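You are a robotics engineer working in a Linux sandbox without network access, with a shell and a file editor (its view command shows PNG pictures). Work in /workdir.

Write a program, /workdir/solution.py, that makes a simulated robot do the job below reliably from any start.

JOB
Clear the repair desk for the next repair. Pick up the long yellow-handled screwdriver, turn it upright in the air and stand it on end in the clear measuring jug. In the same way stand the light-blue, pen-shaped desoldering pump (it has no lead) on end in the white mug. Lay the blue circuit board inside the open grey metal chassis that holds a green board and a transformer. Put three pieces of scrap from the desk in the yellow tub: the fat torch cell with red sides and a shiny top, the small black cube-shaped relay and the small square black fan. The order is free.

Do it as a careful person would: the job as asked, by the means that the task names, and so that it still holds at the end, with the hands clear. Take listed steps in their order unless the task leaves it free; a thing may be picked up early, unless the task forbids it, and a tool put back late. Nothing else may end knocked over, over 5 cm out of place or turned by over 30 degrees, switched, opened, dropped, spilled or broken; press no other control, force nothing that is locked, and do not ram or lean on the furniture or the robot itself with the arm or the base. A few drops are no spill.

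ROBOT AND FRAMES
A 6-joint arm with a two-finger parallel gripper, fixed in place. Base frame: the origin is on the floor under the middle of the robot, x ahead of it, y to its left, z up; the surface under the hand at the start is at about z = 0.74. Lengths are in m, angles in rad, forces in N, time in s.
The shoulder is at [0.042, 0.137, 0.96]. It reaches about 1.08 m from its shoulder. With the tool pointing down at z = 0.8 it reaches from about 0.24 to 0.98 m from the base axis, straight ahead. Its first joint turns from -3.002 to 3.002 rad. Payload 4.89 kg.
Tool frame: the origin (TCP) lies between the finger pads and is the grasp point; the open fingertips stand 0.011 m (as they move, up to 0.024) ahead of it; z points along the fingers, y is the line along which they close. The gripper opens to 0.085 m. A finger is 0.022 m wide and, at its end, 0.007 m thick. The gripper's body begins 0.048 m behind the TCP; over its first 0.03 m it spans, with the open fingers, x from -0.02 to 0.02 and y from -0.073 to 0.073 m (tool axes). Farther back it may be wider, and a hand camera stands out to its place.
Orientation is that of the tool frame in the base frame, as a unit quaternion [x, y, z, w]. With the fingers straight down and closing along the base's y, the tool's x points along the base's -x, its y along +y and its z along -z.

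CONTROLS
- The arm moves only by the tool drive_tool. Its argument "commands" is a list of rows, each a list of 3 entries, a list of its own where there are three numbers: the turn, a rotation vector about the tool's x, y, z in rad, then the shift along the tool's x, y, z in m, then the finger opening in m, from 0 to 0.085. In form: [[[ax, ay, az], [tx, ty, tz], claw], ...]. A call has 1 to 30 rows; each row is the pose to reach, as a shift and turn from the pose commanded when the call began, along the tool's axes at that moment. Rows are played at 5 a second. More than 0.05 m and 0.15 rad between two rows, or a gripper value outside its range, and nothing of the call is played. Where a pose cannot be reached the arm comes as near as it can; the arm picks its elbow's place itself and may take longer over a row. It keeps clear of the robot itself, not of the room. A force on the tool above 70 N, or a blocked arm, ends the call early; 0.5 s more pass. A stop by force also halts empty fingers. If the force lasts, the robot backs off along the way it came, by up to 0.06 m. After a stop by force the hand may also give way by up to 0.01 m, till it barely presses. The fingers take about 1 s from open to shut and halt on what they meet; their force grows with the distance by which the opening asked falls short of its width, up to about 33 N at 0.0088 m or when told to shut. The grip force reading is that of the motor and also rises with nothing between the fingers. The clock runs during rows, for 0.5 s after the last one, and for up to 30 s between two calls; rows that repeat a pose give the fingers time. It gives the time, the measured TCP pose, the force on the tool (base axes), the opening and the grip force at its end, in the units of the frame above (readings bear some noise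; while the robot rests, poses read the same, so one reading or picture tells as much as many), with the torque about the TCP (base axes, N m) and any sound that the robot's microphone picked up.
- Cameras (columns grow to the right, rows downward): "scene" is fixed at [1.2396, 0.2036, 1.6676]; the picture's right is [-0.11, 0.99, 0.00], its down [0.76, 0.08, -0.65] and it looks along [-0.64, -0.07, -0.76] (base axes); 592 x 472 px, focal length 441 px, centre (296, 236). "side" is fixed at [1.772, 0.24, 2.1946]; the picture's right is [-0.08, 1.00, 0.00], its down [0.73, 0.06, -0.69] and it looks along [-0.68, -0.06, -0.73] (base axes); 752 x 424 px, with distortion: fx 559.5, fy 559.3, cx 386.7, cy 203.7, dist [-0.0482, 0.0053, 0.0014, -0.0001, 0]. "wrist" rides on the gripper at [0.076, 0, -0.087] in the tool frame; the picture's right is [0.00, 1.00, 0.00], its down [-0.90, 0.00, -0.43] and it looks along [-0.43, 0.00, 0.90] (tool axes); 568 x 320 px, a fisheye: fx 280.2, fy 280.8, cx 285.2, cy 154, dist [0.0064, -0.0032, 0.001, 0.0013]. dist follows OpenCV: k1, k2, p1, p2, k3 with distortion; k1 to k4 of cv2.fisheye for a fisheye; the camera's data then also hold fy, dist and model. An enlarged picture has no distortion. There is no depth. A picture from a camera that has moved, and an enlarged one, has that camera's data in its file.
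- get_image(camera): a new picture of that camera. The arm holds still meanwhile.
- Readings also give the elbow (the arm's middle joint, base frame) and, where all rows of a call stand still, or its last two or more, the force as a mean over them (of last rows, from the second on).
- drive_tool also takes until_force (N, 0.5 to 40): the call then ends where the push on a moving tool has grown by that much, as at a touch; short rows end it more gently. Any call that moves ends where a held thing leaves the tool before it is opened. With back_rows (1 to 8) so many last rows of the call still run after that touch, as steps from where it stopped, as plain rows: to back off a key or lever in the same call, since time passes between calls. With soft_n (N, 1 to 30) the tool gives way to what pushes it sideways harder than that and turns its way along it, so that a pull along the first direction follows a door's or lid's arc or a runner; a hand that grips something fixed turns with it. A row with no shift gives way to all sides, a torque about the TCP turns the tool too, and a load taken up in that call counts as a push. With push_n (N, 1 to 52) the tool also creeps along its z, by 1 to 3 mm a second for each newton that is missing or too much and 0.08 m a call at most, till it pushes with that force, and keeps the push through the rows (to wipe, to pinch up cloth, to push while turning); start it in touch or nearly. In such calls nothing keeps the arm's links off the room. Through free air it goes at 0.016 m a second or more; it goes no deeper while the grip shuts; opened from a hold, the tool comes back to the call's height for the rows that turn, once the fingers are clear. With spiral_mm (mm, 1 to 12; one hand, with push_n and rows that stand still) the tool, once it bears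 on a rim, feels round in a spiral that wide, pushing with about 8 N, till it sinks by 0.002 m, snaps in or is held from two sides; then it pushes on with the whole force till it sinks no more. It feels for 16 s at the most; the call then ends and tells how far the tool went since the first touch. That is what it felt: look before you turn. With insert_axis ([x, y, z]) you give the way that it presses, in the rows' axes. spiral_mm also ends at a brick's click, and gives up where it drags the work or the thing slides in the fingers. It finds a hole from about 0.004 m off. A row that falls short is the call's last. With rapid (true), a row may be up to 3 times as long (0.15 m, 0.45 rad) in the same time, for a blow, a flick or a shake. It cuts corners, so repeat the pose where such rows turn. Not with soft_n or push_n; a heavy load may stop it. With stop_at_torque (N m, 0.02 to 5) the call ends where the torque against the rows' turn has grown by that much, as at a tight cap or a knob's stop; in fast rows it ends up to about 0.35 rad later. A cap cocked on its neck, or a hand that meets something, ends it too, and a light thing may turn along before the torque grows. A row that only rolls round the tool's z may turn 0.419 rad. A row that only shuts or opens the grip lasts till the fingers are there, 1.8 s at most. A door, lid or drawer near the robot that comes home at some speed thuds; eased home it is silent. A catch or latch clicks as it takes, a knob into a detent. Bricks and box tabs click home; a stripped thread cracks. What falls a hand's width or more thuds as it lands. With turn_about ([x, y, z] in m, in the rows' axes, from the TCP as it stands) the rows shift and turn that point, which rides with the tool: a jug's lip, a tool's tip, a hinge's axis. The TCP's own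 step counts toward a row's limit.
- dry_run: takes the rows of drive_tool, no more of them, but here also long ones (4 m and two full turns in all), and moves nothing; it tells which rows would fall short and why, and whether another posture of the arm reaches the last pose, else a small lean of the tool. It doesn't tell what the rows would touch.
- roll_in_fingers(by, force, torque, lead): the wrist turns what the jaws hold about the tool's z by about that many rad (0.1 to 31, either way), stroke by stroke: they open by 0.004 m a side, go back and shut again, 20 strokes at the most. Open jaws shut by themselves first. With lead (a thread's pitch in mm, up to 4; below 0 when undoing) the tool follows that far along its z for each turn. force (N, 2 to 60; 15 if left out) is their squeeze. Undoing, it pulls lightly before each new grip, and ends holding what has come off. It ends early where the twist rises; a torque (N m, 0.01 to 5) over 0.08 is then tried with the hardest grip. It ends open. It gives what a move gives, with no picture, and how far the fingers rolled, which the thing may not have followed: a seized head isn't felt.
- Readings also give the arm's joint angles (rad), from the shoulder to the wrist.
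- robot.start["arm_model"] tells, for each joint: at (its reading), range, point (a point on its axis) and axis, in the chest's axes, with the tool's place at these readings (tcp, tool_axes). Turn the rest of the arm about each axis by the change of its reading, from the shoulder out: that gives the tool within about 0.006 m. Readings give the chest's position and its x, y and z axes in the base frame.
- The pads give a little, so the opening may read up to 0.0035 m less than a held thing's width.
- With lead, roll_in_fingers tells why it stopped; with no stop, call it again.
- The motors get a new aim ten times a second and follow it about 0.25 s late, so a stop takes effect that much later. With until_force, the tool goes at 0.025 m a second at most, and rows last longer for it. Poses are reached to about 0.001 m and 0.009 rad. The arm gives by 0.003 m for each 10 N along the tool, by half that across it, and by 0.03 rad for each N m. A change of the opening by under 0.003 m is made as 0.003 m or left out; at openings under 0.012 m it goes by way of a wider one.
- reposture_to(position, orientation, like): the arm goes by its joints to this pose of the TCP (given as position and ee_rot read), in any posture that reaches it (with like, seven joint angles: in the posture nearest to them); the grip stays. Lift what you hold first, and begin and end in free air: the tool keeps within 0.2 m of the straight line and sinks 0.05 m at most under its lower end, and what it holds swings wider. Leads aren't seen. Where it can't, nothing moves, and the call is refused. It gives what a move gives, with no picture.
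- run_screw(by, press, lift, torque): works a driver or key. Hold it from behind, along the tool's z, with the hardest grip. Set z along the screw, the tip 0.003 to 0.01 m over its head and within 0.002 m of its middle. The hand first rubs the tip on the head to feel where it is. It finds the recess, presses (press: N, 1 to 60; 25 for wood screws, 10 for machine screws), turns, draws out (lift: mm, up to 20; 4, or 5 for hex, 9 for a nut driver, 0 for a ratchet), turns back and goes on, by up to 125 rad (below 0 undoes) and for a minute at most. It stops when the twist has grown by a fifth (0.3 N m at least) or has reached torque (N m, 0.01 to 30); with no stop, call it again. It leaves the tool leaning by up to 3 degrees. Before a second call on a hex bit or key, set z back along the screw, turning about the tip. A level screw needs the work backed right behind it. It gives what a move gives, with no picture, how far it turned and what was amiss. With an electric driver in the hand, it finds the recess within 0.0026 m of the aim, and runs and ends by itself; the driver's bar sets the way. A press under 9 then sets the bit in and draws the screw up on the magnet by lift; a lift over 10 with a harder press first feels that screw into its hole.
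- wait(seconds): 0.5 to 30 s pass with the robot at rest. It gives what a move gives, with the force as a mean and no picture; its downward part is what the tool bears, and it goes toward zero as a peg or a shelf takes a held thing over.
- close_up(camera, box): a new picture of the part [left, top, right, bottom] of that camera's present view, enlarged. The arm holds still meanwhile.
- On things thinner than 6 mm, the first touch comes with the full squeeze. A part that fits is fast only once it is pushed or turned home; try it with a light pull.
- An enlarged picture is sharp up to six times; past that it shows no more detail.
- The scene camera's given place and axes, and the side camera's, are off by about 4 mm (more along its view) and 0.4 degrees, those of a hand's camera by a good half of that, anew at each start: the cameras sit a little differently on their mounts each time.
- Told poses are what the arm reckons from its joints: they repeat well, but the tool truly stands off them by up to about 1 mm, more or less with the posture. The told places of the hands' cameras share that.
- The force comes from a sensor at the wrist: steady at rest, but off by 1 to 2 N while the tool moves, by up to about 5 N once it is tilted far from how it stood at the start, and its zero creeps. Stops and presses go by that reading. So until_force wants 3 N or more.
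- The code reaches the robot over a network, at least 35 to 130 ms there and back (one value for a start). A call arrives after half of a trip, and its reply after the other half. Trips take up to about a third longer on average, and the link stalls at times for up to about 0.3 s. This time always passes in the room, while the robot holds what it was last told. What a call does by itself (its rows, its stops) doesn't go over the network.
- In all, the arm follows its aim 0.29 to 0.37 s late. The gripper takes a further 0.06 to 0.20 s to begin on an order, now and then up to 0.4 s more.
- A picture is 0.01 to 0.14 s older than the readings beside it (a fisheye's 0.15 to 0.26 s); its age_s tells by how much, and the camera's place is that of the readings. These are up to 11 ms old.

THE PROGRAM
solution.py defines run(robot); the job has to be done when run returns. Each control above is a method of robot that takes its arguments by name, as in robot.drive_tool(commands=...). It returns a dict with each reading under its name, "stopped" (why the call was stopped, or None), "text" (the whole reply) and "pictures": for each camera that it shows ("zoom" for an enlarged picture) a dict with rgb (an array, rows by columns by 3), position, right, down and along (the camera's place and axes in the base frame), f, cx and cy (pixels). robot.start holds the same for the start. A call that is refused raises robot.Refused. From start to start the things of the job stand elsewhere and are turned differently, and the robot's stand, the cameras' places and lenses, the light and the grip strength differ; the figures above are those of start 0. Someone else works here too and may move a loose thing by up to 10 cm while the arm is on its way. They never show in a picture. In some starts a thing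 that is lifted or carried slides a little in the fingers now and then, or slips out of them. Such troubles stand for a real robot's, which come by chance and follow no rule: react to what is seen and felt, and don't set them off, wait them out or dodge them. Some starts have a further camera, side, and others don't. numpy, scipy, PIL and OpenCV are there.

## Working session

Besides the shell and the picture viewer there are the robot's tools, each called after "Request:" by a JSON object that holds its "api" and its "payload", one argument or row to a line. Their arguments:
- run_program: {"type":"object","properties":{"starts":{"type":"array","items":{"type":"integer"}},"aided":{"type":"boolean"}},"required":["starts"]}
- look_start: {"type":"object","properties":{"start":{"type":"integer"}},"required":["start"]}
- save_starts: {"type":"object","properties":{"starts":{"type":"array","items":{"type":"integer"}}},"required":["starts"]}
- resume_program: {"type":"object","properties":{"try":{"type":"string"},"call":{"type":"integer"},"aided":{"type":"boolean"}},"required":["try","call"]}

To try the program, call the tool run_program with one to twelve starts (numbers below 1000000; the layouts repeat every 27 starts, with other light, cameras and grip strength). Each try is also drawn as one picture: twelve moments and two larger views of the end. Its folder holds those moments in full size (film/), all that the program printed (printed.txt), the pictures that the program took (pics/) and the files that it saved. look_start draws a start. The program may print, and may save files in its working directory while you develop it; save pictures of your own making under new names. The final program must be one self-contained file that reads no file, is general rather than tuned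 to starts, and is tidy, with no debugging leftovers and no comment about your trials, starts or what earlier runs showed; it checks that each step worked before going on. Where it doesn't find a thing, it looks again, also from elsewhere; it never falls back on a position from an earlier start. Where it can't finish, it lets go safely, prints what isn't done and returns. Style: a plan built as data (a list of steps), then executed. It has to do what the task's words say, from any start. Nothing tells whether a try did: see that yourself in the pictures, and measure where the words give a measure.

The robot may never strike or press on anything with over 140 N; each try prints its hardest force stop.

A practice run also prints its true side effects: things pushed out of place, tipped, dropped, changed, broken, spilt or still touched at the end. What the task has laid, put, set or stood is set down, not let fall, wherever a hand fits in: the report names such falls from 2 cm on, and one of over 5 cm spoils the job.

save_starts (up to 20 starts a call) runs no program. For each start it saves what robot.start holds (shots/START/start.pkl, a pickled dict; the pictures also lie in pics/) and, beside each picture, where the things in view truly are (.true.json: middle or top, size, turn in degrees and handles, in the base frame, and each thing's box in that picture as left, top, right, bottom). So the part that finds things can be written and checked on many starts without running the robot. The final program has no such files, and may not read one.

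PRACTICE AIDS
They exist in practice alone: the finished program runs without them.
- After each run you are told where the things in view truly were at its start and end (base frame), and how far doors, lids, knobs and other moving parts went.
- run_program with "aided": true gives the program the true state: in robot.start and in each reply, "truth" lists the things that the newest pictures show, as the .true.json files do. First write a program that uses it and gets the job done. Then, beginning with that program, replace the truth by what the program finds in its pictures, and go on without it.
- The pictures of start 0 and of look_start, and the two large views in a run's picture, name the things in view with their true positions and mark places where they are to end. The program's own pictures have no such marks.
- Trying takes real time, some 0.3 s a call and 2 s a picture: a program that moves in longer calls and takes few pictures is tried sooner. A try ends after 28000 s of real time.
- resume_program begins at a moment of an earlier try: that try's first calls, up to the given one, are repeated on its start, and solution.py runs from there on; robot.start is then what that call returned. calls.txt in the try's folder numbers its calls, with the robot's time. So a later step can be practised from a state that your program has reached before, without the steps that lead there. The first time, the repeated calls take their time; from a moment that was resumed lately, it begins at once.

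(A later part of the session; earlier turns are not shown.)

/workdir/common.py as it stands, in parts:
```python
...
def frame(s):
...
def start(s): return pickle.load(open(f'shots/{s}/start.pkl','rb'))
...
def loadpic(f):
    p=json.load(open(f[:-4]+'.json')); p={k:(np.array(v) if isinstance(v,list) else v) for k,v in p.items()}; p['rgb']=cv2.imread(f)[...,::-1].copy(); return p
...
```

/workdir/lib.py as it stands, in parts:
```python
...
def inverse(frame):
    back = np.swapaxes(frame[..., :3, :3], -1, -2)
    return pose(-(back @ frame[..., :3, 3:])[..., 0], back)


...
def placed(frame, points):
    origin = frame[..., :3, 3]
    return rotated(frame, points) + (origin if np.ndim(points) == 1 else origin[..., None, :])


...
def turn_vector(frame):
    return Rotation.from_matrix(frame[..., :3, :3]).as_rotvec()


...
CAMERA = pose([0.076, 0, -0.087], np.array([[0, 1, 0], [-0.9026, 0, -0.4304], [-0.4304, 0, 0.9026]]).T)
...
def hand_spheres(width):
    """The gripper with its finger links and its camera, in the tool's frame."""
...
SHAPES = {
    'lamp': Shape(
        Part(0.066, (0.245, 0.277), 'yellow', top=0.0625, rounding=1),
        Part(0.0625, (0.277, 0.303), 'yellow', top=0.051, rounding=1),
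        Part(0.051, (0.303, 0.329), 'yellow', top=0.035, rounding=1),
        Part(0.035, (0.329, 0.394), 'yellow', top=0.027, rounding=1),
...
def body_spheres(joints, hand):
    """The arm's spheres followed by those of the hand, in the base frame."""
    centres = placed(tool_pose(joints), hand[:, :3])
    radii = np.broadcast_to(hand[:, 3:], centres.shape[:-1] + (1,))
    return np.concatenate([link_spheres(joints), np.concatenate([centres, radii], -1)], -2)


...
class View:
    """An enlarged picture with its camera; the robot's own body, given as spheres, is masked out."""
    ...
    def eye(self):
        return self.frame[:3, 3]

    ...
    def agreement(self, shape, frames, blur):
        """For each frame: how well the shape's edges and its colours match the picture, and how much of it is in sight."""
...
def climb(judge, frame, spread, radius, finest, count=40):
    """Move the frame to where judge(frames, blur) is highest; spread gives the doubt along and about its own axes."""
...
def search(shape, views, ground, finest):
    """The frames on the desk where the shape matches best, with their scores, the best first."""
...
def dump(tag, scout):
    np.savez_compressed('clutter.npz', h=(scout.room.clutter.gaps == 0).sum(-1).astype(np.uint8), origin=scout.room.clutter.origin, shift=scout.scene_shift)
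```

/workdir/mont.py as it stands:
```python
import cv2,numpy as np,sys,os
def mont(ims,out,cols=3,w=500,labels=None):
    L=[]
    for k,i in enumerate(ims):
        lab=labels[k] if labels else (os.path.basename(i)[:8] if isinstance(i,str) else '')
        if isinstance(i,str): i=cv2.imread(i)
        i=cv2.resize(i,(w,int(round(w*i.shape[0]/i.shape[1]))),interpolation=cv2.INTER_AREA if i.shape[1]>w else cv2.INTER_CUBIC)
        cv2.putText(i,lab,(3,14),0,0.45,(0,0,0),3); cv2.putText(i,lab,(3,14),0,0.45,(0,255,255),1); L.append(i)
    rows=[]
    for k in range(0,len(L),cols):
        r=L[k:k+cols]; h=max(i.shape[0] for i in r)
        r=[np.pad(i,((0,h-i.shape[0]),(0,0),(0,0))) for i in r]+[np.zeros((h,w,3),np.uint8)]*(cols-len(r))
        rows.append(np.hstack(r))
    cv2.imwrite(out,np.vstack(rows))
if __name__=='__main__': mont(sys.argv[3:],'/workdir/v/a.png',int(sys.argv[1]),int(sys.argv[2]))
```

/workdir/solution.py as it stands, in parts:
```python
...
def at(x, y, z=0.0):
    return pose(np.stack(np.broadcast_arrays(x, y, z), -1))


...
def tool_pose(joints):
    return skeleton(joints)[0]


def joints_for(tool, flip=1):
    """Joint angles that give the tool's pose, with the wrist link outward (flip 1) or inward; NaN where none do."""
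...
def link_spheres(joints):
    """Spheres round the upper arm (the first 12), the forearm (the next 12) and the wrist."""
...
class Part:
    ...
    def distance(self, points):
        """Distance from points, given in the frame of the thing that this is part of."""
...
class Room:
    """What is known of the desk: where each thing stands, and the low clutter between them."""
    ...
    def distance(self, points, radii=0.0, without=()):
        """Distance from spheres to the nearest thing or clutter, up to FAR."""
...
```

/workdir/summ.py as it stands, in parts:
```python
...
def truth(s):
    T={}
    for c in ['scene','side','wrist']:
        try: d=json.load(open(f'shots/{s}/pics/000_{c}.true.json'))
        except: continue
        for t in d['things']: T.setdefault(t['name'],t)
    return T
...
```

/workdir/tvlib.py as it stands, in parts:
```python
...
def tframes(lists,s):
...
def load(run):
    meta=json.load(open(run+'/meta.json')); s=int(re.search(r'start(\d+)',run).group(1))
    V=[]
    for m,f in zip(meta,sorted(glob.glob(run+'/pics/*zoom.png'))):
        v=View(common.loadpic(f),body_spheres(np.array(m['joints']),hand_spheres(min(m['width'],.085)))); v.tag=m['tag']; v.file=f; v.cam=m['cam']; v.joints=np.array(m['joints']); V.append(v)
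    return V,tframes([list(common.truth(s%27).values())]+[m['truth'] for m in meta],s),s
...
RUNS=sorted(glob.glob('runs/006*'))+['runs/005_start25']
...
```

View /workdir/runs/010_start0/film.png

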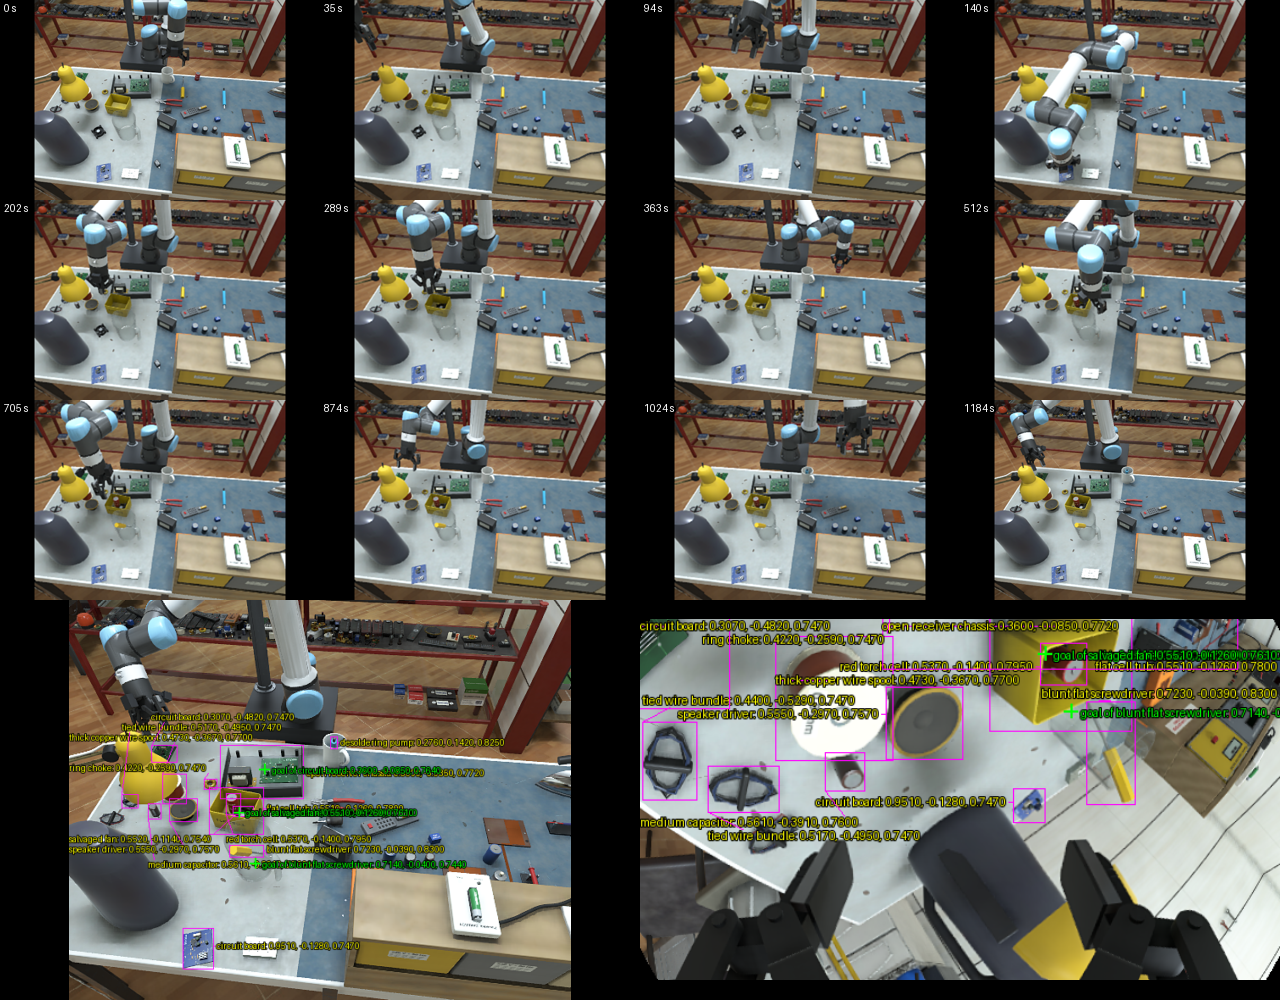

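```bash
cd /workdir; mkdir -p bak; cp -r src bak/src_draft; cut -c1-170 runs/010_start0/log.txt | head -170
```

```text
2 #15 cand tub [[[0.549 -0.129] 0.643] [[0.549 -0.129] 0.642]]
3 #15 cand chassis [[[0.358 -0.088] 0.452] [[0.358 -0.088] 0.452] [[0.358 -0.088] 0.450]]
4 #15 cand mug [[[0.256 0.142] 0.353] [[0.256 0.142] 0.353] [[0.552 -0.291] 0.198]]
6 #15 cand screwdriver [[[0.319 0.257] 0.662] [[0.319 0.256] 0.662] [[0.319 0.256] 0.661]]
7 #15 cand pump [[[0.392 0.527] 0.673] [[0.392 0.527] 0.671] [[0.392 0.527] 0.670]]
8 #15 cand lamp [[[0.647 -0.287] 0.561] [[0.647 -0.287] 0.560] [[0.647 -0.287] 0.560]]
11 #15 cand steam cleaner [[[0.857 -0.312] 0.540] [[0.857 -0.312] 0.540] [[0.857 -0.312] 0.539]]
16 #15 cand cabinet [[[0.934 0.377] 0.382] [[0.930 0.946] 0.270] [[0.920 0.742] 0.225]]
18 #15 cand jug [[[0.711 -0.043] 0.379] [[0.711 -0.043] 0.379]]
18 #15 cand board [[[0.940 -0.109] 0.502] [[0.644 0.636] 0.222]]
19 #15 cand cell [[[0.223 0.355] 0.559]]
20 #15 cand fan [[[0.725 -0.205] 0.458]]
21 #15 cand relay [[[0.871 0.145] 0.516] [[0.495 0.833] 0.321] [[0.650 0.445] 0.303]]
23 #16 near chassis 1 [[[0.356 -0.086] 0.678] [[0.356 -0.086] 0.676]]
23 #17 near board 1 [[[0.937 -0.106] 0.685]]
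23 #17   grasp [-0.000 -0.149 -0.989] 0.068 0.303 1.850
24 #17   grasp [0.000 0.149 -0.989] 0.068 0.303 1.732
24 #17   grasp [0.247 0.000 -0.969] 0.085 0.350 1.802
25 #17   grasp [-0.247 -0.000 -0.969] 0.085 0.350 1.863
25 #18 track board [1.000] [3.3 1.684] 0.610
25 #19 track board [1.000] [-0.519 0.758] 0.664
25 #20 track board [0.947] [-0.338 -0.201] 0.668
25 #20 stop 84.2 stopped in row 1: the held thing left the tool; the commanded pose is  [-1.000 0.400 2.100]
25 #20 shut board 0.000 [-1.000 0.400 2.100]
25 #20 SETBACK the fingers did not close on the board
26 #21 near chassis 1 [[[0.358 -0.086] 0.623] [[0.357 -0.086] 0.623]]
26 #22 near board 1 [[[0.935 -0.093] 0.707]]
27 #22   grasp [-0.125 0.000 -0.992] 0.068 0.038 1.324
27 #22   grasp [0.125 0.000 -0.992] 0.068 0.038 0.836
28 #22   grasp [0.123 -0.149 -0.981] 0.068 0.312 1.828
28 #22   grasp [-0.123 0.149 -0.981] 0.068 0.312 2.010
28 #23 track board [1.000] [2.404 -0.154] 0.578
28 #23 stop 115.6 stopped in row 8: the arm was blocked (forearm on something outside);  [0.300 1.500 0.700]
28 #23 SETBACK the fingers met something on the way to the board
29 #24 near chassis 1 [[[0.357 -0.087] 0.620] [[0.357 -0.088] 0.619]]
29 #25 near board 1 [[[0.939 -0.096] 0.645]]
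29 #25   grasp [-0.125 0.000 -0.992] 0.068 0.149 1.928
30 #25   grasp [0.125 0.000 -0.992] 0.068 0.149 1.928
30 #25   grasp [0.123 -0.149 -0.981] 0.068 0.316 1.063
31 #25   grasp [-0.123 0.149 -0.981] 0.068 0.316 1.697
31 #26 track board [1.000] [-2.090 -1.014] 0.691
31 #27 track board [1.000] [0.370 0.750] 0.634
31 #28 track board [0.947] [0.299 0.024] 0.594
31 #28 shut board 0.000 [0.000 2.700 9.5]
31 #28 SETBACK the fingers did not close on the board
32 #29 near tub 1 [[[0.551 -0.129] 0.840] [[0.551 -0.129] 0.840]]
32 #30 near fan 1 [[[0.727 -0.203] 0.588]]
32 #31 near fan 2 [[[0.727 -0.203] 0.583]]
33 #31   grasp [0.247 0.000 -0.969] 0.083 0.639 2.011
33 #31   grasp [-0.247 -0.000 -0.969] 0.083 0.809 2.004
33 #31   grasp [0.768 0.000 -0.641] 0.083 0.864 1.853
34 #31   grasp [0.674 0.149 -0.723] 0.071 1.620 1.340
35 #32 track fan [1.000] [0.501 3.8] 0.675
36 #33 track fan [1.000] [-0.781 -0.536] 0.677
36 #34 track fan [1.000] [0.563 0.077] 0.644
36 #34 shut fan 0.060 [0.300 0.200 0.600]
36 #34 stop 187.7 stopped in row 10: the held thing left the tool; the commanded pose is [0.300 0.400 0.100]
36 #34 SETBACK the fan slipped out of the fingers
36 #35 near tub 1 [[[0.553 -0.128] 0.711] [[0.553 -0.128] 0.709]]
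36 #36 near fan 1 [[[0.719 -0.189] 0.562]]
36 #37 near fan 2 [[[0.715 -0.192] 0.446]]
37 #38 near fan 3 [[[0.714 -0.192] 0.441]]
37 #38   grasp [-0.247 -0.000 -0.969] 0.083 0.813 1.956
38 #38   grasp [-0.000 -0.149 -0.989] 0.083 0.912 2.125
38 #38   grasp [0.768 0.000 -0.641] 0.083 1.154 2.047
38 #38   grasp [0.247 0.000 -0.969] 0.083 1.174 2.552
39 #39 track fan [1.000] [-0.520 1.457] 0.655
39 #40 track fan [1.000] [0.581 0.211] 0.640
39 #41 track fan [1.000] [-0.276 -0.103] 0.573
39 #41 shut fan 0.060 [-0.100 0.300 0.500]
39 #42 load fan [-1.113 -1.753 -0.132] [0.017 0.014 0.007] 0.585 0.060
41 #42 placing 1.693 [-0.012 -0.001 0.020] [0.078 0.139 0.987] [-0.123 0.100 -0.987]
41 #43 load fan [0.938 0.602 0.711] [-0.010 -0.019 -0.001] 0.618 0.060
41 #43 track tub [0.735] [-2.852 -0.284] 0.880
41 #43 stop 248.9 stopped in row 24: the force on the tool changed by as much as was ask [0.100 -1.100 0.800]
41 #43 down -0.005 [0.100 -1.100 0.800]
41 #44 track tub [0.317] [2.317 0.341] 0.677
42 #45 near tub 1 [[[0.550 -0.125] 0.690] [[0.548 -0.125] 0.665]]
42 #45 done? fan 0.600 [-0.013 -0.006 0.013] [0.023 0.020 1.000]
42 #46 near tub 1 [[[0.548 -0.125] 0.665] [[0.548 -0.125] 0.664]]
42 #47 near relay 1 [[[0.871 0.151] 0.626] [[0.883 0.245] 0.280]]
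42 #47   grasp [-0.000 0.000 -1.000] 0.046 0.000 2.730
43 #47   grasp [0.247 0.000 -0.969] 0.046 0.088 2.511
43 #47   grasp [-0.000 0.000 -1.000] 0.053 0.100 2.718
43 #47   grasp [0.000 0.000 -1.000] 0.053 0.100 2.726
43 #48 track relay [1.000] [-0.022 -0.538] 0.575
43 #49 track relay [1.000] [0.115 -0.531] 0.586
43 #50 track relay [1.000] [0.172 -0.281] 0.616
43 #50 shut relay 0.022 [0.100 -0.600 1.600]
44 #51 load relay [0.327 0.611 -0.067] [0.086 -0.005 -0.046] 0.659 0.022
45 #51 placing 2.515 [0.022 0.012 0.040] [-0.115 0.033 0.993] [0.135 0.037 -0.990]
45 #52 load relay [-0.099 -1.066 5.3] [0.024 -0.253 0.010] 0.658 0.022
45 #52 track tub [0.759] [5.0 -0.459] 0.735
46 #52 placing 1.881 [0.035 0.006 0.031] [-0.098 0.273 0.957] [0.373 -0.180 -0.910]
46 #53 load relay [-2.346 0.451 -1.431] [-0.051 0.299 -0.036] 0.684 0.022
46 #53 track tub [0.567] [-2.751 -1.644] 0.740
47 #53 placing 1.723 [0.033 0.017 0.030] [-0.161 -0.153 0.975] [0.055 0.193 -0.980]
48 #54 load relay [-0.882 0.605 7.1] [-0.043 -0.296 -0.033] 0.705 0.022
48 #54 track tub [0.852] [1.513 3.7] 0.607
49 #54 placing 1.244 [0.034 0.011 0.025] [-0.324 -0.143 0.935] [0.184 0.153 -0.971]
49 #55 load relay [-0.291 -1.238 0.496] [-0.061 -0.000 0.176] 0.732 0.022
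49 #55 track tub [0.833] [-1.581 0.308] 0.666
49 #55 down -0.012 [0.100 0.100 0.700]
49 #56 track tub [0.549] [0.880 3.4] 0.756
49 #57 near tub 1 [[[0.550 -0.123] 0.681] [[0.550 -0.123] 0.678]]
49 #57 done? relay 0.470 [0.035 0.016 0.009] [-0.339 -0.006 0.941]
50 #58 near tub 1 [[[0.551 -0.121] 0.692] [[0.551 -0.121] 0.690]]
50 #59 near cell 1 [[[0.222 0.357] 0.698]]
51 #59   grasp [-0.000 0.000 -1.000] 0.057 0.000 2.714
51 #59   grasp [0.000 0.000 -1.000] 0.057 0.000 2.807
52 #59   grasp [-0.000 0.000 -1.000] 0.057 0.000 2.751
52 #59   grasp [-0.000 0.000 -1.000] 0.057 0.000 2.739
52 #60 track cell [1.000] [1.401 -0.719] 0.720
52 #61 track cell [1.000] [-0.259 0.112] 0.727
53 #62 track cell [1.000] [0.008 0.199] 0.791
53 #62 shut cell 0.034 [0.100 -0.400 0.500]
53 #63 load cell [-2.471 -1.230 2.634] [0.022 0.030 0.037] 0.754 0.034
55 #63 placing 2.653 [0.001 0.017 0.042] [-0.042 0.026 0.999] [0.011 0.049 -0.999]
55 #64 load cell [-2.094 -0.969 1.734] [-0.017 0.021 -0.002] 0.681 0.034
55 #64 track tub [0.934] [-2.198 -7.2] 0.717
57 #64 placing 2.684 [-0.025 0.016 0.042] [0.047 -0.001 0.999] [-0.098 0.002 -0.995]
57 #65 load cell [-1.442 -0.749 0.248] [-0.021 0.010 -0.123] 0.676 0.034
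57 #65 track tub [0.797] [1.251 4.6] 0.612
59 #65 placing 2.696 [0.004 0.005 0.042] [0.009 0.040 0.999] [-0.067 0.030 -0.997]
59 #66 load cell [1.035 0.506 1.243] [0.006 -0.002 -0.030] 0.675 0.034
59 #66 track tub [0.833] [0.546 -6.1] 0.723
61 #66 placing 2.664 [0.024 -0.019 0.041] [-0.030 -0.035 0.999] [-0.034 -0.041 -0.999]
61 #67 load cell [-1.228 -0.582 -0.592] [0.011 0.000 -0.027] 0.586 0.034
61 #67 track tub [0.897] [-0.561 6.3] 0.743
63 #67 placing 2.700 [0.013 -0.013 0.042] [-0.016 0.014 1.000] [-0.042 0.022 -0.999]
63 #68 load cell [1.008 -0.403 0.200] [-0.016 -0.015 0.033] 0.641 0.034
63 #68 track tub [0.785] [1.221 -4.3] 0.694
63 #68 down -0.012 [0.100 0.000 -1.100]
63 #69 track tub [0.689] [-2.131 0.364] 0.792
63 #70 near tub 1 [[[0.549 -0.128] 0.659] [[0.549 -0.129] 0.654]]
63 #70 done? cell 0.638 [0.016 -0.010 0.018] [0.029 0.005 1.000]
64 #71 near jug 1 [[[0.715 -0.038] 0.483] [[0.715 -0.038] 0.482]]
64 #72 near jug 2 [[[0.714 -0.039] 0.430] [[0.715 -0.039] 0.429]]
64 #73 near jug 3 [[[0.715 -0.039] 0.409] [[0.715 -0.039] 0.409]]
69 #89 cand jug [[[0.712 -0.043] 0.420] [[0.712 -0.042] 0.420]]
69 #90 near jug 1 [[[0.714 -0.040] 0.447] [[0.714 -0.040] 0.447]]
69 #91 near jug 2 [[[0.714 -0.040] 0.411] [[0.714 -0.040] 0.410]]
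70 #92 near jug 3 [[[0.714 -0.040] 0.359] [[0.714 -0.040] 0.359]]
70 #93 near jug 1 [[[0.709 -0.042] 0.430] [[0.709 -0.041] 0.429]]
70 #94 near jug 2 [[[0.712 -0.036] 0.418] [[0.712 -0.036] 0.418]]
71 #95 near jug 3 [[[0.713 -0.039] 0.399] [[0.713 -0.039] 0.399]]
71 #95 SETBACK the jug is not to be found
71 #96 near jug 1 [[[0.711 -0.037] 0.419] [[0.711 -0.037] 0.419]]
71 #97 near jug 2 [[[0.713 -0.040] 0.398] [[0.713 -0.040] 0.397]]
72 #98 near jug 3 [[[0.709 -0.042] 0.369] [[0.709 -0.042] 0.367]]
76 #114 cand jug [[[0.712 -0.043] 0.414] [[0.711 -0.043] 0.413]]
76 #115 near jug 1 [[[0.715 -0.041] 0.444] [[0.715 -0.041] 0.443]]
77 #116 near jug 2 [[[0.715 -0.041] 0.427] [[0.715 -0.040] 0.426]]
77 #117 near jug 3 [[[0.715 -0.040] 0.424] [[0.716 -0.040] 0.424]]
77 #118 near screwdriver 1 [[[0.321 0.257] 0.699] [[0.320 0.257] 0.699]]
77 #118   grasp [0.296 0.000 -0.955] 0.047 0.248 0.001
78 #119 track screwdriver [0.716] [-2.341 0.441] 0.803
78 #120 track screwdriver [0.716] [-0.042 -0.439] 0.766
78 #121 track screwdriver [0.649] [0.211 0.056] 0.708
78 #121 shut screwdriver 0.024 [-0.300 0.100 -0.400]
78 #123 load screwdriver [0.422 -0.749 2.413] [0.113 -0.060 0.044] 0.605 0.024
78 #123 placing 0.001 [0.009 -0.039 0.097] [-0.954 0.034 0.298] [-0.791 0.004 -0.612]
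79 #125 load screwdriver [-2.535 0.414 0.611] [-0.080 0.035 -0.045] 0.589 0.024
79 #125 track jug [0.000 0.990] [-3.9 -2.827] 0.369
79 #125 stop 611.0 stopped in row 18: the force on the tool changed by as much as was ask [1.200 1.100 3.5]
79 #125 down 0.001 [1.200 1.100 3.5]
79 #126 track jug [0.520] [0.984 1.135] 0.651
79 #127 near jug 1 [[[0.714 -0.040] 0.411] [[0.714 -0.040] 0.411]]
79 #128 near jug 2 [[[0.714 -0.039] 0.394] [[0.714 -0.039] 0.393]]
80 #129 near jug 3 [[[0.714 -0.040] 0.368] [[0.714 -0.040] 0.367]]
```

```bash
cd /workdir && ls runs/010_start0 && ls runs/010_start0/pics | wc -l && sed -n 30,75p runs/010_start0/calls.txt | cut -c1-200; P=$(ls runs/010_start0/pics/*zoom.png); python3 mont.py 3 420 $(echo "$P" | sed -n '18p;20p;21p;23p;24p;29p'); stat -c '%y %n' runs/006_start*/meta.json runs/005_start25/meta.json runs/010_start0/meta.json
```

```text
calls.txt
clutter.npz
film
film.png
log.txt
meta.json
pics
printed.txt
solution.py
582
30 60.3 s drive_tool
31 60.4 s close_up
32 66.1 s drive_tool
33 66.2 s close_up
34 69.9 s drive_tool
35 76.3 s drive_tool
36 76.5 s close_up
37 79.1 s drive_tool
38 79.2 s close_up
39 81.6 s drive_tool
40 81.7 s close_up
41 84.2 s drive_tool
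42 86.3 s drive_tool
43 88.3 s drive_tool
44 93.6 s drive_tool
45 98.5 s drive_tool
46 98.6 s close_up
47 103.3 s drive_tool
48 103.4 s close_up
49 106.7 s drive_tool
50 113.3 s drive_tool
51 113.4 s close_up
52 115.6 s drive_tool
53 116.7 s drive_tool
54 118.1 s drive_tool
55 122.5 s drive_tool
56 126.7 s drive_tool
57 126.8 s close_up
58 133.1 s drive_tool
59 133.2 s close_up
60 136.4 s drive_tool
61 140.0 s drive_tool
62 140.1 s close_up
63 142.9 s drive_tool
64 143.1 s close_up
65 145.3 s drive_tool
66 145.4 s close_up
67 148.0 s drive_tool
68 150.6 s drive_tool
69 152.5 s drive_tool
70 157.2 s drive_tool
71 157.3 s close_up
72 160.1 s drive_tool
73 160.2 s close_up
74 163.2 s drive_tool
75 163.3 s close_up
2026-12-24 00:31:26.058972556 +0000 runs/006_start1/meta.json
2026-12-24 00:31:20.566972355 +0000 runs/006_start10/meta.json
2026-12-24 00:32:29.758974884 +0000 runs/006_start18/meta.json
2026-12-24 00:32:14.682974333 +0000 runs/006_start20/meta.json
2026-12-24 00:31:27.526972609 +0000 runs/006_start21/meta.json
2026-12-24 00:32:26.331871921 +0000 runs/006_start23/meta.json
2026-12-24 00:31:16.600162437 +0000 runs/006_start4/meta.json
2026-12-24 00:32:20.641750850 +0000 runs/006_start6/meta.json
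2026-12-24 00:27:25.814963775 +0000 runs/005_start25/meta.json
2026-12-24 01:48:56.399142522 +0000 runs/010_start0/meta.json
```

View /workdir/v/a.png

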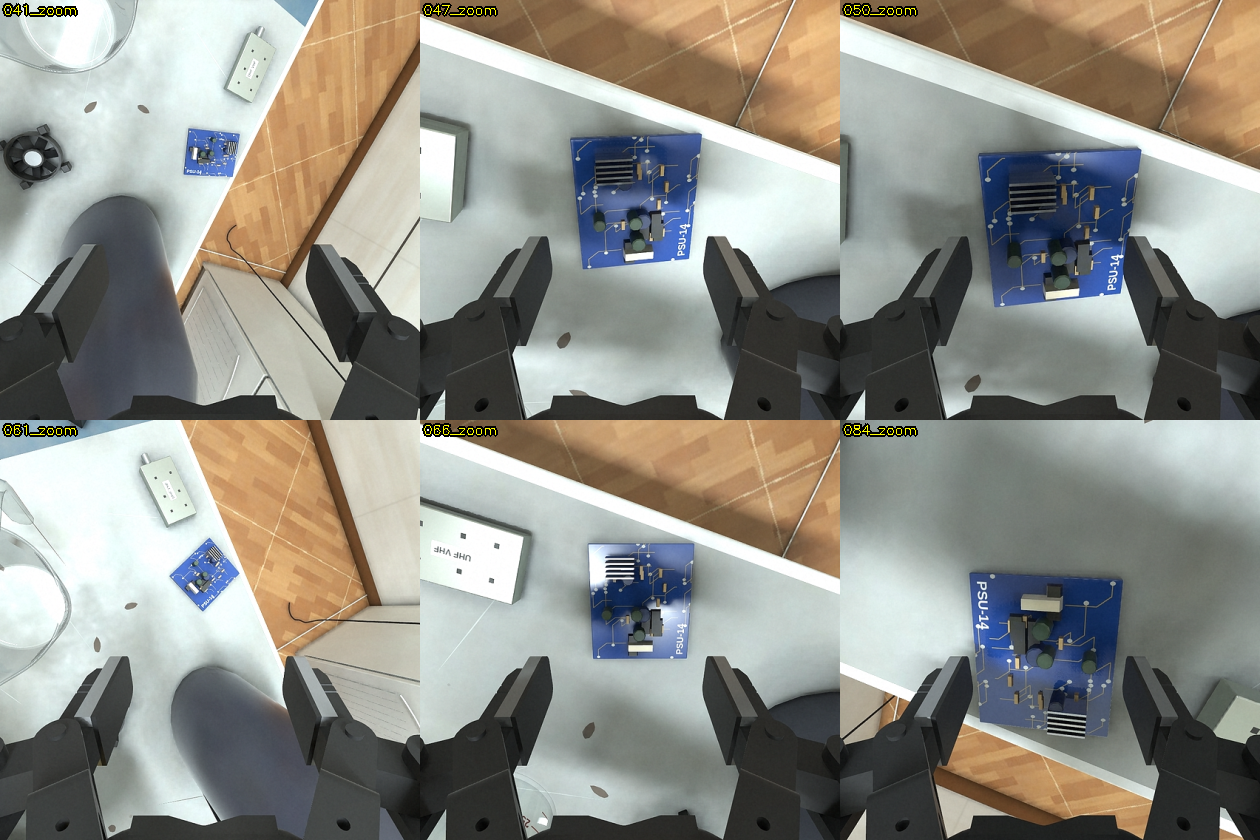

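```bash
cd /workdir && for r in 007 008 009; do echo == $r; cat runs/${r}_start25/printed.txt | cut -c1-200; done; tail -22 runs/008_start25/solution.py; cat src/x_grip.py
cat > t1.py <<'E'
from tvlib import *
meta=json.load(open('runs/010_start0/meta.json'))
F=tframes([list(common.truth(0).values())],0)
for k in (18,20,23,26,28):
    m=meta[k]; j=np.array(m['joints']); 
    for dz in ((0,0.025) if k==23 else (0,)):
        jj=joints_for(tool_pose(j)@at(0,0,dz)); b=link_spheres(jj)
        out=[]
        for n,f in F.items():
            r=Room(); r.where={n:f}; d=r.distance(b[:,:3],b[:,3])
            if d.min()<0.059: out.append('%s %.3f sph%d'%(n,d.min(),d.argmin()))
        print(k,dz,np.round(jj,2),out, np.round(b[23],3))
E
python3 t1.py
```

```text
== 007
sink None (array([-0.9, -0.3,  0.8]), array([ 1., -1.,  3.]))
None tip z 0.7448 [-0.1, -0.3, 0.2] (array([-1.1,  0.3,  0.2]), array([ 2., -1.,  1.]))
shut 0.0 25.7 [-0.2, 0.3, 0.4]
None 0.0 [0.2, 0.0, 0.4]
None
edge None (array([-0.3,  0.3,  0.5]), array([-2., -1.,  3.]))
stopped in row 12: the force on the tool changed by as much as was asked; the commanded pose now lies on the row's line, as far along as the tool got tip z 0.7482 [-0.6, -0.4, 1.0] (array([0., 0., 0.]
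t: 28.9
position: [0.7033, 0.2581, 0.7634]
ee_rot: [0.2, 0.977, -0.013, 0.074]
contact_force: [-0.6, -0.4, 1.0]
moment: [0.02, -0.08, 0.0]
grip_width: 0.0779
finger_force: 0.2
joint angles: [0.216, 0.737, 0.0, 1.648, 2.508, 1.655, 0.616]
elbow: [0.3371, 0.0679, 1.2751]
joints allow a turn about the 
shut 0.0 23.5 [0.5, 2.7, 19.6]
None 0.0 [-0.8, -0.6, 0.0]
stopped in row 11: the force on the tool changed by as much as was asked; the commanded pose now lies on the row's line, as far along as the tool got
edge None (array([-0.1,  0.8, -0. ]), array([-0., -1., -1.]))
stopped in row 10: the force on the tool changed by as much as was asked; the commanded pose now lies on the row's line, as far along as the tool got tip z 0.752 [-1.1, -1.2, -0.6] (array([0., 0., 0.]
t: 54.3
position: [0.6865, 0.2643, 0.7695]
ee_rot: [0.936, -0.19, 0.29, 0.057]
contact_force: [-1.1, -1.2, -0.6]
moment: [0.15, -0.19, 0.1]
grip_width: 0.0788
finger_force: 0.1
joint angles: [0.335, 0.768, 0.0, 1.861, 3.101, 1.957, -2.499]
elbow: [0.337, 0.1042, 1.2662]
joints allow a turn about the
shut 0.0 23.4 [-0.8, -0.1, -0.6]
None 0.0 [-1.1, -0.6, -1.2]
None
== 008
[0.706, 0.257, 0.747] 157.0
sink None (array([-0.5,  0.2,  0.4]), array([ 1., -1.,  3.]))
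True tip z 0.7549 [0.4, -0.2, 1.5] (array([0., 0., 0.]), array([0., 0., 0.]))
shut 0.0 22.3 [-1.5, -0.1, 5.0]
stopped in row 3: the held thing left the tool; the commanded pose is now the measured one 0.0 [-0.2, 0.4, 1.1]
[0.708, 0.259, 0.747] 156.0
sink None (array([ 0. ,  0. , -0.4]), array([ 0., -3.,  2.]))
True tip z 0.7548 [-0.1, 0.2, 1.5] (array([0., 0., 0.]), array([0., 0., 0.]))
shut 0.0 23.2 [-0.7, -0.3, 4.4]
stopped in row 3: the held thing left the tool; the commanded pose is now the measured one 0.0 [0.4, 0.0, -0.4]
[0.708, 0.259, 0.747] 155.0
edge None (array([-0.3,  0.6,  0.2]), array([-2.,  1., -2.]))
True tip z 0.7402 [-0.7, 0.3, 1.9] (array([0., 0., 0.]), array([0., 0., 0.]))
shut 0.0691 32.7 [-2.8, -0.2, 6.7]
None 0.0691 [-0.2, 0.1, -1.1]
[0.708, 0.26, 0.747] 155.0
edge None (array([ 0.1, -0.3,  0.1]), array([-1., -7., -2.]))
True tip z 0.7399 [-2.2, -1.2, 1.3] (array([0., 0., 0.]), array([0., 0., 0.]))
shut 0.0688 31.0 [-1.6, -2.4, 6.3]
None 0.0688 [-1.0, -0.4, -1.7]
== 009
[0.706, 0.257, 0.747] 157.0
hi None (array([-0.4, -0. , -0.3]), array([ 0.,  2., -2.]))
False tip z 0.7507 [-0.5, 0.3, 0.3] (array([-0.6,  0.6,  0.4]), array([ 0.,  2., -2.]))
shut 0.0 25.9 [1.4, 0.9, 3.5]
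None 0.0 [-0.6, -0.3, -0.1]
[0.628, 0.25, 0.747] 162.0
xhi None (array([-0.3,  0.1,  0.4]), array([0., 2., 0.]))
False tip z 0.7474 [-0.6, -0.2, 0.1] (array([-0.2,  0.1,  0.4]), array([-3.,  2.,  2.]))
shut 0.0688 32.8 [-2.4, -0.5, 4.5]
None 0.0688 [-0.7, -0.1, -1.3]
[0.628, 0.25, 0.747] 162.0
xlo None (array([-0.3,  0.2,  0.1]), array([ 0., -1., -3.]))
True tip z 0.74 [-1.7, 0.4, -0.5] (array([0., 0., 0.]), array([0., 0., 0.]))
shut 0.0821 31.9 [-0.7, 1.3, 4.2]
None 0.0821 [-2.4, 0.6, -1.6]
    return middle @ inverse(climb(judge, middle, (0.008, 0.008, 0.002, 0, 0, 0.004), 0.6, 0.002)[0])

WHERE={'cell': [[-0.4226182617406994, -0.90630778703665, 0.0, 0.188], [0.90630778703665, -0.4226182617406994, 0.0, 0.434], [0.0, 0.0, 1.0, 0.74], [0.0, 0.0, 0.0, 1.0]], 'tub': [[-0.7313537016191706, -0.6819983600624986, 0.0, 0.892], [0.6819983600624986, -0.7313537016191706, 0.0, 0.25], [0.0, 0.0, 1.0, 0.74], [0.0, 0.0, 0.0, 1.0]], 'screwdriver': [[-0.7071067811865475, 0.7071067811865477, 0.0, 0.254], [-0.7071067811865477, -0.7071067811865475, 0.0, 0.339], [0.0, 0.0, 1.0, 0.74], [0.0, 0.0, 0.0, 1.0]], 'jug': [[0.7071067811865475, 0.7071067811865476, 0.0, 0.638], [-0.7071067811865476, 0.7071067811865475, 0.0, 0.452], [0.0, 0.0, 1.0, 0.74], [0.0, 0.0, 0.0, 1.0]], 'pump': [[-0.7313537016191706, 0.6819983600624986, 0.0, 0.053], [-0.6819983600624986, -0.7313537016191706, 0.0, 0.536], [0.0, 0.0, 1.0, 0.74], [0.0, 0.0, 0.0, 1.0]], 'mug': [[0.8571673007021122, 0.5150380749100542, 0.0, 0.373], [-0.5150380749100542, 0.8571673007021122, 0.0, 0.256], [0.0, 0.0, 0.9999999999999999, 0.74], [0.0, 0.0, 0.0, 1.0]], 'board': [[-0.9205048534524405, -0.3907311284892738, 0.0, 0.706], [0.3907311284892738, -0.9205048534524405, 0.0, 0.257], [0.0, 0.0, 1.0000000000000002, 0.74], [0.0, 0.0, 0.0, 1.0]], 'chassis':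 [[-0.6427876096865393, 0.766044443118978, 0.0, 0.513], [-0.766044443118978, -0.6427876096865393, 0.0, 0.089], [0.0, 0.0, 1.0, 0.74], [0.0, 0.0, 0.0, 1.0]], 'relay': [[-0.7193398003386513, -0.6946583704589971, 0.0, 0.715], [0.6946583704589971, -0.7193398003386513, 0.0, 0.633], [0.0, 0.0, 1.0, 0.74], [0.0, 0.0, 0.0, 1.0]], 'fan': [[-0.9961946980917457, 0.0871557427476582, 0.0, 0.824], [-0.0871557427476582, -0.9961946980917457, 0.0, 0.387], [0.0, 0.0, 1.0000000000000002, 0.74], [0.0, 0.0, 0.0, 1.0]], 'lamp': [[0.9027819864164028, 0.4300984596601735, 0.0, 0.87044844764064], [-0.4300984596601735, 0.9027819864164028, 0.0, 0.18738329701443507], [0.0, 0.0, 1.0, 0.74], [0.0, 0.0, 0.0, 1.0]], 'steam cleaner': [[-0.7071067811865474, -0.7071067811865477, 0.0, 1.0344972208759189], [0.7071067811865477, -0.7071067811865474, 0.0, 0.3203193718775059], [0.0, 0.0, 1.0, 0.74], [0.0, 0.0, 0.0, 1.0]], 'cabinet': [[-0.7071067811865474, -0.7071067811865477, 0.0, 0.5982123368838193], [0.7071067811865477, -0.7071067811865474, 0.0, 0.8570134187980956], [0.0, 0.0, 1.0, 0.74], [0.0, 0.0, 0.0, 1.0]]}
def run(robot):
    hand=Hand(robot); room=Room(); rng=np.random.default_rng(0)
    room.where={k:np.array(v) for k,v in WHERE.items()}
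    B=room.where.pop('board')
    up=hand.aim.copy(); up[2,3]=1.2; hand.glide(up,0.04)
    def err():
        d=inverse(hand.aim)@hand.measured; return (d[:3,3]*1e3).round(1),(turn_vector(d)*1e3).round(0)
    for tag,spot,w,op,pitch in [('sink',(.027,.014,.005),.018,.04,0.15),('sink',(.027,.014,.005),.018,.04,0.15),('edge',(0,0,-.004),.078,.078,0.15),('edge',(0,0,-.002),.078,.078,0.6)]:
        t=[t for t in robot.get_image(camera='scene')['truth']+robot.get_image(camera='wrist')['truth'] if t['name']=='circuit board'][0]; B=on_desk(*t['centre'][:2],np.radians(t['yaw'])); print(t['centre'],t['yaw'])
        C=[B@at(*spot)@turn('z',y)@turn('y',np.pi+p)@at(0,0,-fingertip(w)) for y in(0,np.pi) for p in(pitch,-pitch)]
        H=hand_spheres(op); c=room.clearance(joints_for(np.array(C)),H,on_purpose=True); G=C[c.argmax()]
        if c.max()<0.005: print(tag,'no',c); continue
        hand.grip(op); P=G@at(0,0,-.06)
        print(tag,hand.follow(find_route(room,hand.joints,joints_for(P),H,rng)),err())
        why=hand.glide(G,0.005,until_force=4); low=hand.measured
        print(bool(why),'tip z',(placed(low,(0,0,fingertip(op)))[2]-.011*np.sin(pitch)).round(4),hand.reading['contact_force'],err())
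        hand.grip(0); print('shut',hand.width,hand.reading['finger_force'],hand.reading['contact_force'])
        A=hand.aim; print(hand.glide(at(0,0,.05)@A,0.01),hand.width,hand.reading['contact_force']); hand.picture('wrist',[135,0,435,240])
        hand.glide(A,0.005,until_force=4); hand.grip(op); hand.glide(P)
def run(robot):
    hand=Hand(robot); room=Room(); rng=np.random.default_rng(0)
    room.where={k:np.array(v) for k,v in WHERE.items()}
    B=room.where.pop('board')
    up=hand.aim.copy(); up[2,3]=1.2; hand.glide(up,0.04)
    def err():
        d=inverse(hand.aim)@hand.measured; return (d[:3,3]*1e3).round(1),(turn_vector(d)*1e3).round(0)
    for tag,spot,w,op,pitch in [('sink',(.027,.014,.005),.018,.04,0.15),('edge',(0,0,-.004),.078,.078,0.15),('edge',(0,0,-.002),.078,.078,0.6)]:
        C=[B@at(*spot)@turn('z',y)@turn('y',np.pi+p)@at(0,0,-fingertip(w)) for y in(0,np.pi) for p in(pitch,-pitch)]
        H=hand_spheres(op); c=room.clearance(joints_for(np.array(C)),H,on_purpose=True); G=C[c.argmax()]
        if c.max()<0.005: print(tag,'no',c); continue
        hand.grip(op); P=G@at(0,0,-.06)
        print(tag,hand.follow(find_route(room,hand.joints,joints_for(P),H,rng)),err())
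        why=hand.glide(G,0.005,until_force=4); low=hand.measured
        print(why,'tip z',(placed(low,(0,0,fingertip(op)))[2]-.011*np.sin(pitch)).round(4),hand.reading['contact_force'],err())
        if why: print(hand.reading['text'][:300])
        hand.grip(0); print('shut',hand.width,hand.reading['finger_force'],hand.reading['contact_force'])
        A=hand.aim; print(hand.glide(at(0,0,.05)@A,0.01),hand.width,hand.reading['contact_force']); hand.picture('wrist',[135,0,435,240])
        print(hand.glide(A,0.005,until_force=4)); hand.grip(op); hand.glide(P)
18 0 [-0.22  1.06  0.76  1.9   1.7   2.58] ['steam cleaner 0.051 sph24'] [ 0.794 -0.157  1.072  0.046]
20 0 [-0.23  1.15  0.76  1.99  1.7   2.57] ['lamp 0.046 sph20', 'steam cleaner 0.016 sph24'] [ 0.799 -0.164  1.003  0.046]
23 0 [-0.28  1.    0.9   2.01  1.5   2.54] ['lamp 0.036 sph21', 'steam cleaner 0.048 sph24'] [ 0.762 -0.194  1.066  0.046]
23 0.025 [-0.28  1.03  0.9   2.04  1.5   2.54] ['lamp 0.027 sph21', 'steam cleaner 0.039 sph24'] [ 0.766 -0.193  1.041  0.046]
26 0 [-0.19  1.22  0.4   1.59  1.76 -0.5 ] ['steam cleaner 0.055 sph24'] [ 0.839 -0.14   1.086  0.046]
28 0 [-0.2   1.25  0.53  1.74  1.77 -0.53] ['steam cleaner 0.018 sph24'] [ 0.832 -0.149  1.014  0.046]
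```

```bash
cd /workdir
cat > cal1.py <<'E'
from tvlib import *
from scipy.optimize import minimize
import pickle
out={}
for run in RUNS+['runs/010_start0']:
    meta=json.load(open(run+'/meta.json'))
    if '010' in run: json.dump(meta[:18],open('/tmp/m.json','w'))
    s=int(re.search(r'start(\d+)',run).group(1)); V=[]
    for m,f in list(zip(meta,sorted(glob.glob(run+'/pics/*zoom.png'))))[:20 if '010' in run else 99]:
        if m['cam']=='wrist':
            v=View(common.loadpic(f),body_spheres(np.array(m['joints']),hand_spheres(min(m['width'],.085)))); v.file=f; v.told=v.frame.copy(); V.append(v)
    F=tframes([list(common.truth(s%27).values())]+[m['truth'] for m in meta],s)
    pairs=[(n,v) for n in ('tub','board','relay','cell','fan','pump','screwdriver') for v in V if v.agreement(SHAPES[n],F[n][None],.002)[2][0]>.8]
    def judge(C,blur):
        t=0
        for n,v in pairs:
            fr=v.frame@inverse(C)@inverse(v.frame)@F[n]
            t=t+v.agreement(SHAPES[n],fr,blur)[0]
        return t/len(pairs)
    best=max((climb(judge,np.eye(4),[.004]*3+[.01]*3,.8,.0004,100) for _ in range(2)),key=itemgetter(1))
    C=best[0]; tip=placed(inverse(CAMERA),[0,0,0.005])
    print(run,len(pairs),'%.2f->%.2f'%(judge(np.eye(4)[None],.0004)[0],best[1]),(C[:3,3]*1e3).round(1),(turn_vector(C)*1e3).round(1),'at tip',((placed(C,tip)-tip)*1e3).round(1),V[0].focus,V[0].rgb.shape)
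    out[run]=(C,[v.file for v in V])
pickle.dump(out,open('cal1.pkl','wb'))
E
python3 cal1.py; python3 - <<'E'
import cv2,glob
f=sorted(glob.glob('/workdir/runs/010_start0/pics/*zoom.png'))[5]
i=cv2.imread(f); cv2.imwrite('/workdir/v/a.png',cv2.resize((255*(i[300:568]/255.)**.6).astype('uint8'),None,fx=2.2,fy=2.2,interpolation=cv2.INTER_CUBIC))
E
```

```text
runs/006_start1 33 0.43->0.65 [-0.8  2.4  2.3] [-1.6  2.   2.2] at tip [-0.6  2.6  2.3] 424.2 (568, 568, 3)
runs/006_start10 28 0.47->0.63 [ 3.8  2.5 -0.5] [ 7.3 -8.7 -0.4] at tip [ 2.8  1.6 -0.3] 424.2 (568, 568, 3)
runs/006_start18 23 0.39->0.69 [ 3.6 -1.5 -3.6] [ 0.5 -1.4  5.6] at tip [ 3.3 -1.6 -3.5] 424.2 (568, 568, 3)
runs/006_start20 31 0.48->0.65 [-5.4  1.  -2.6] [1.7 3.  1.6] at tip [-5.   0.8 -2.6] 424.2 (568, 568, 3)
runs/006_start21 25 0.45->0.63 [-1.5 -1.5 -4.4] [-1.2 -0.9 -0.5] at tip [-1.6 -1.4 -4.4] 424.2 (568, 568, 3)
runs/006_start23 32 0.58->0.63 [4.4 2.  0.5] [ 3.7 -6.6 -4. ] at tip [3.7 1.6 0.6] 424.2 (568, 568, 3)
runs/006_start4 27 0.50->0.62 [0.1 1.7 6.3] [ 2.5 -0.  -4.8] at tip [0.2 1.4 6.4] 424.2 (568, 568, 3)
runs/006_start6 27 0.41->0.66 [-0.3  2.7 -7.7] [ 0.8 -4.2 -3.3] at tip [-0.7  2.6 -7.7] 424.2 (568, 568, 3)
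runs/005_start25 43 0.51->0.55 [-0.6  0.6 -2.5] [-0.7 -0.3  1.7] at tip [-0.6  0.7 -2.5] 424.2 (568, 568, 3)
runs/010_start0 41 0.42->0.68 [ 2.4 -1.2  1.3] [-4.4  1.2  0. ] at tip [ 2.5 -0.7  1.2] 382.0 (568, 568, 3)
```

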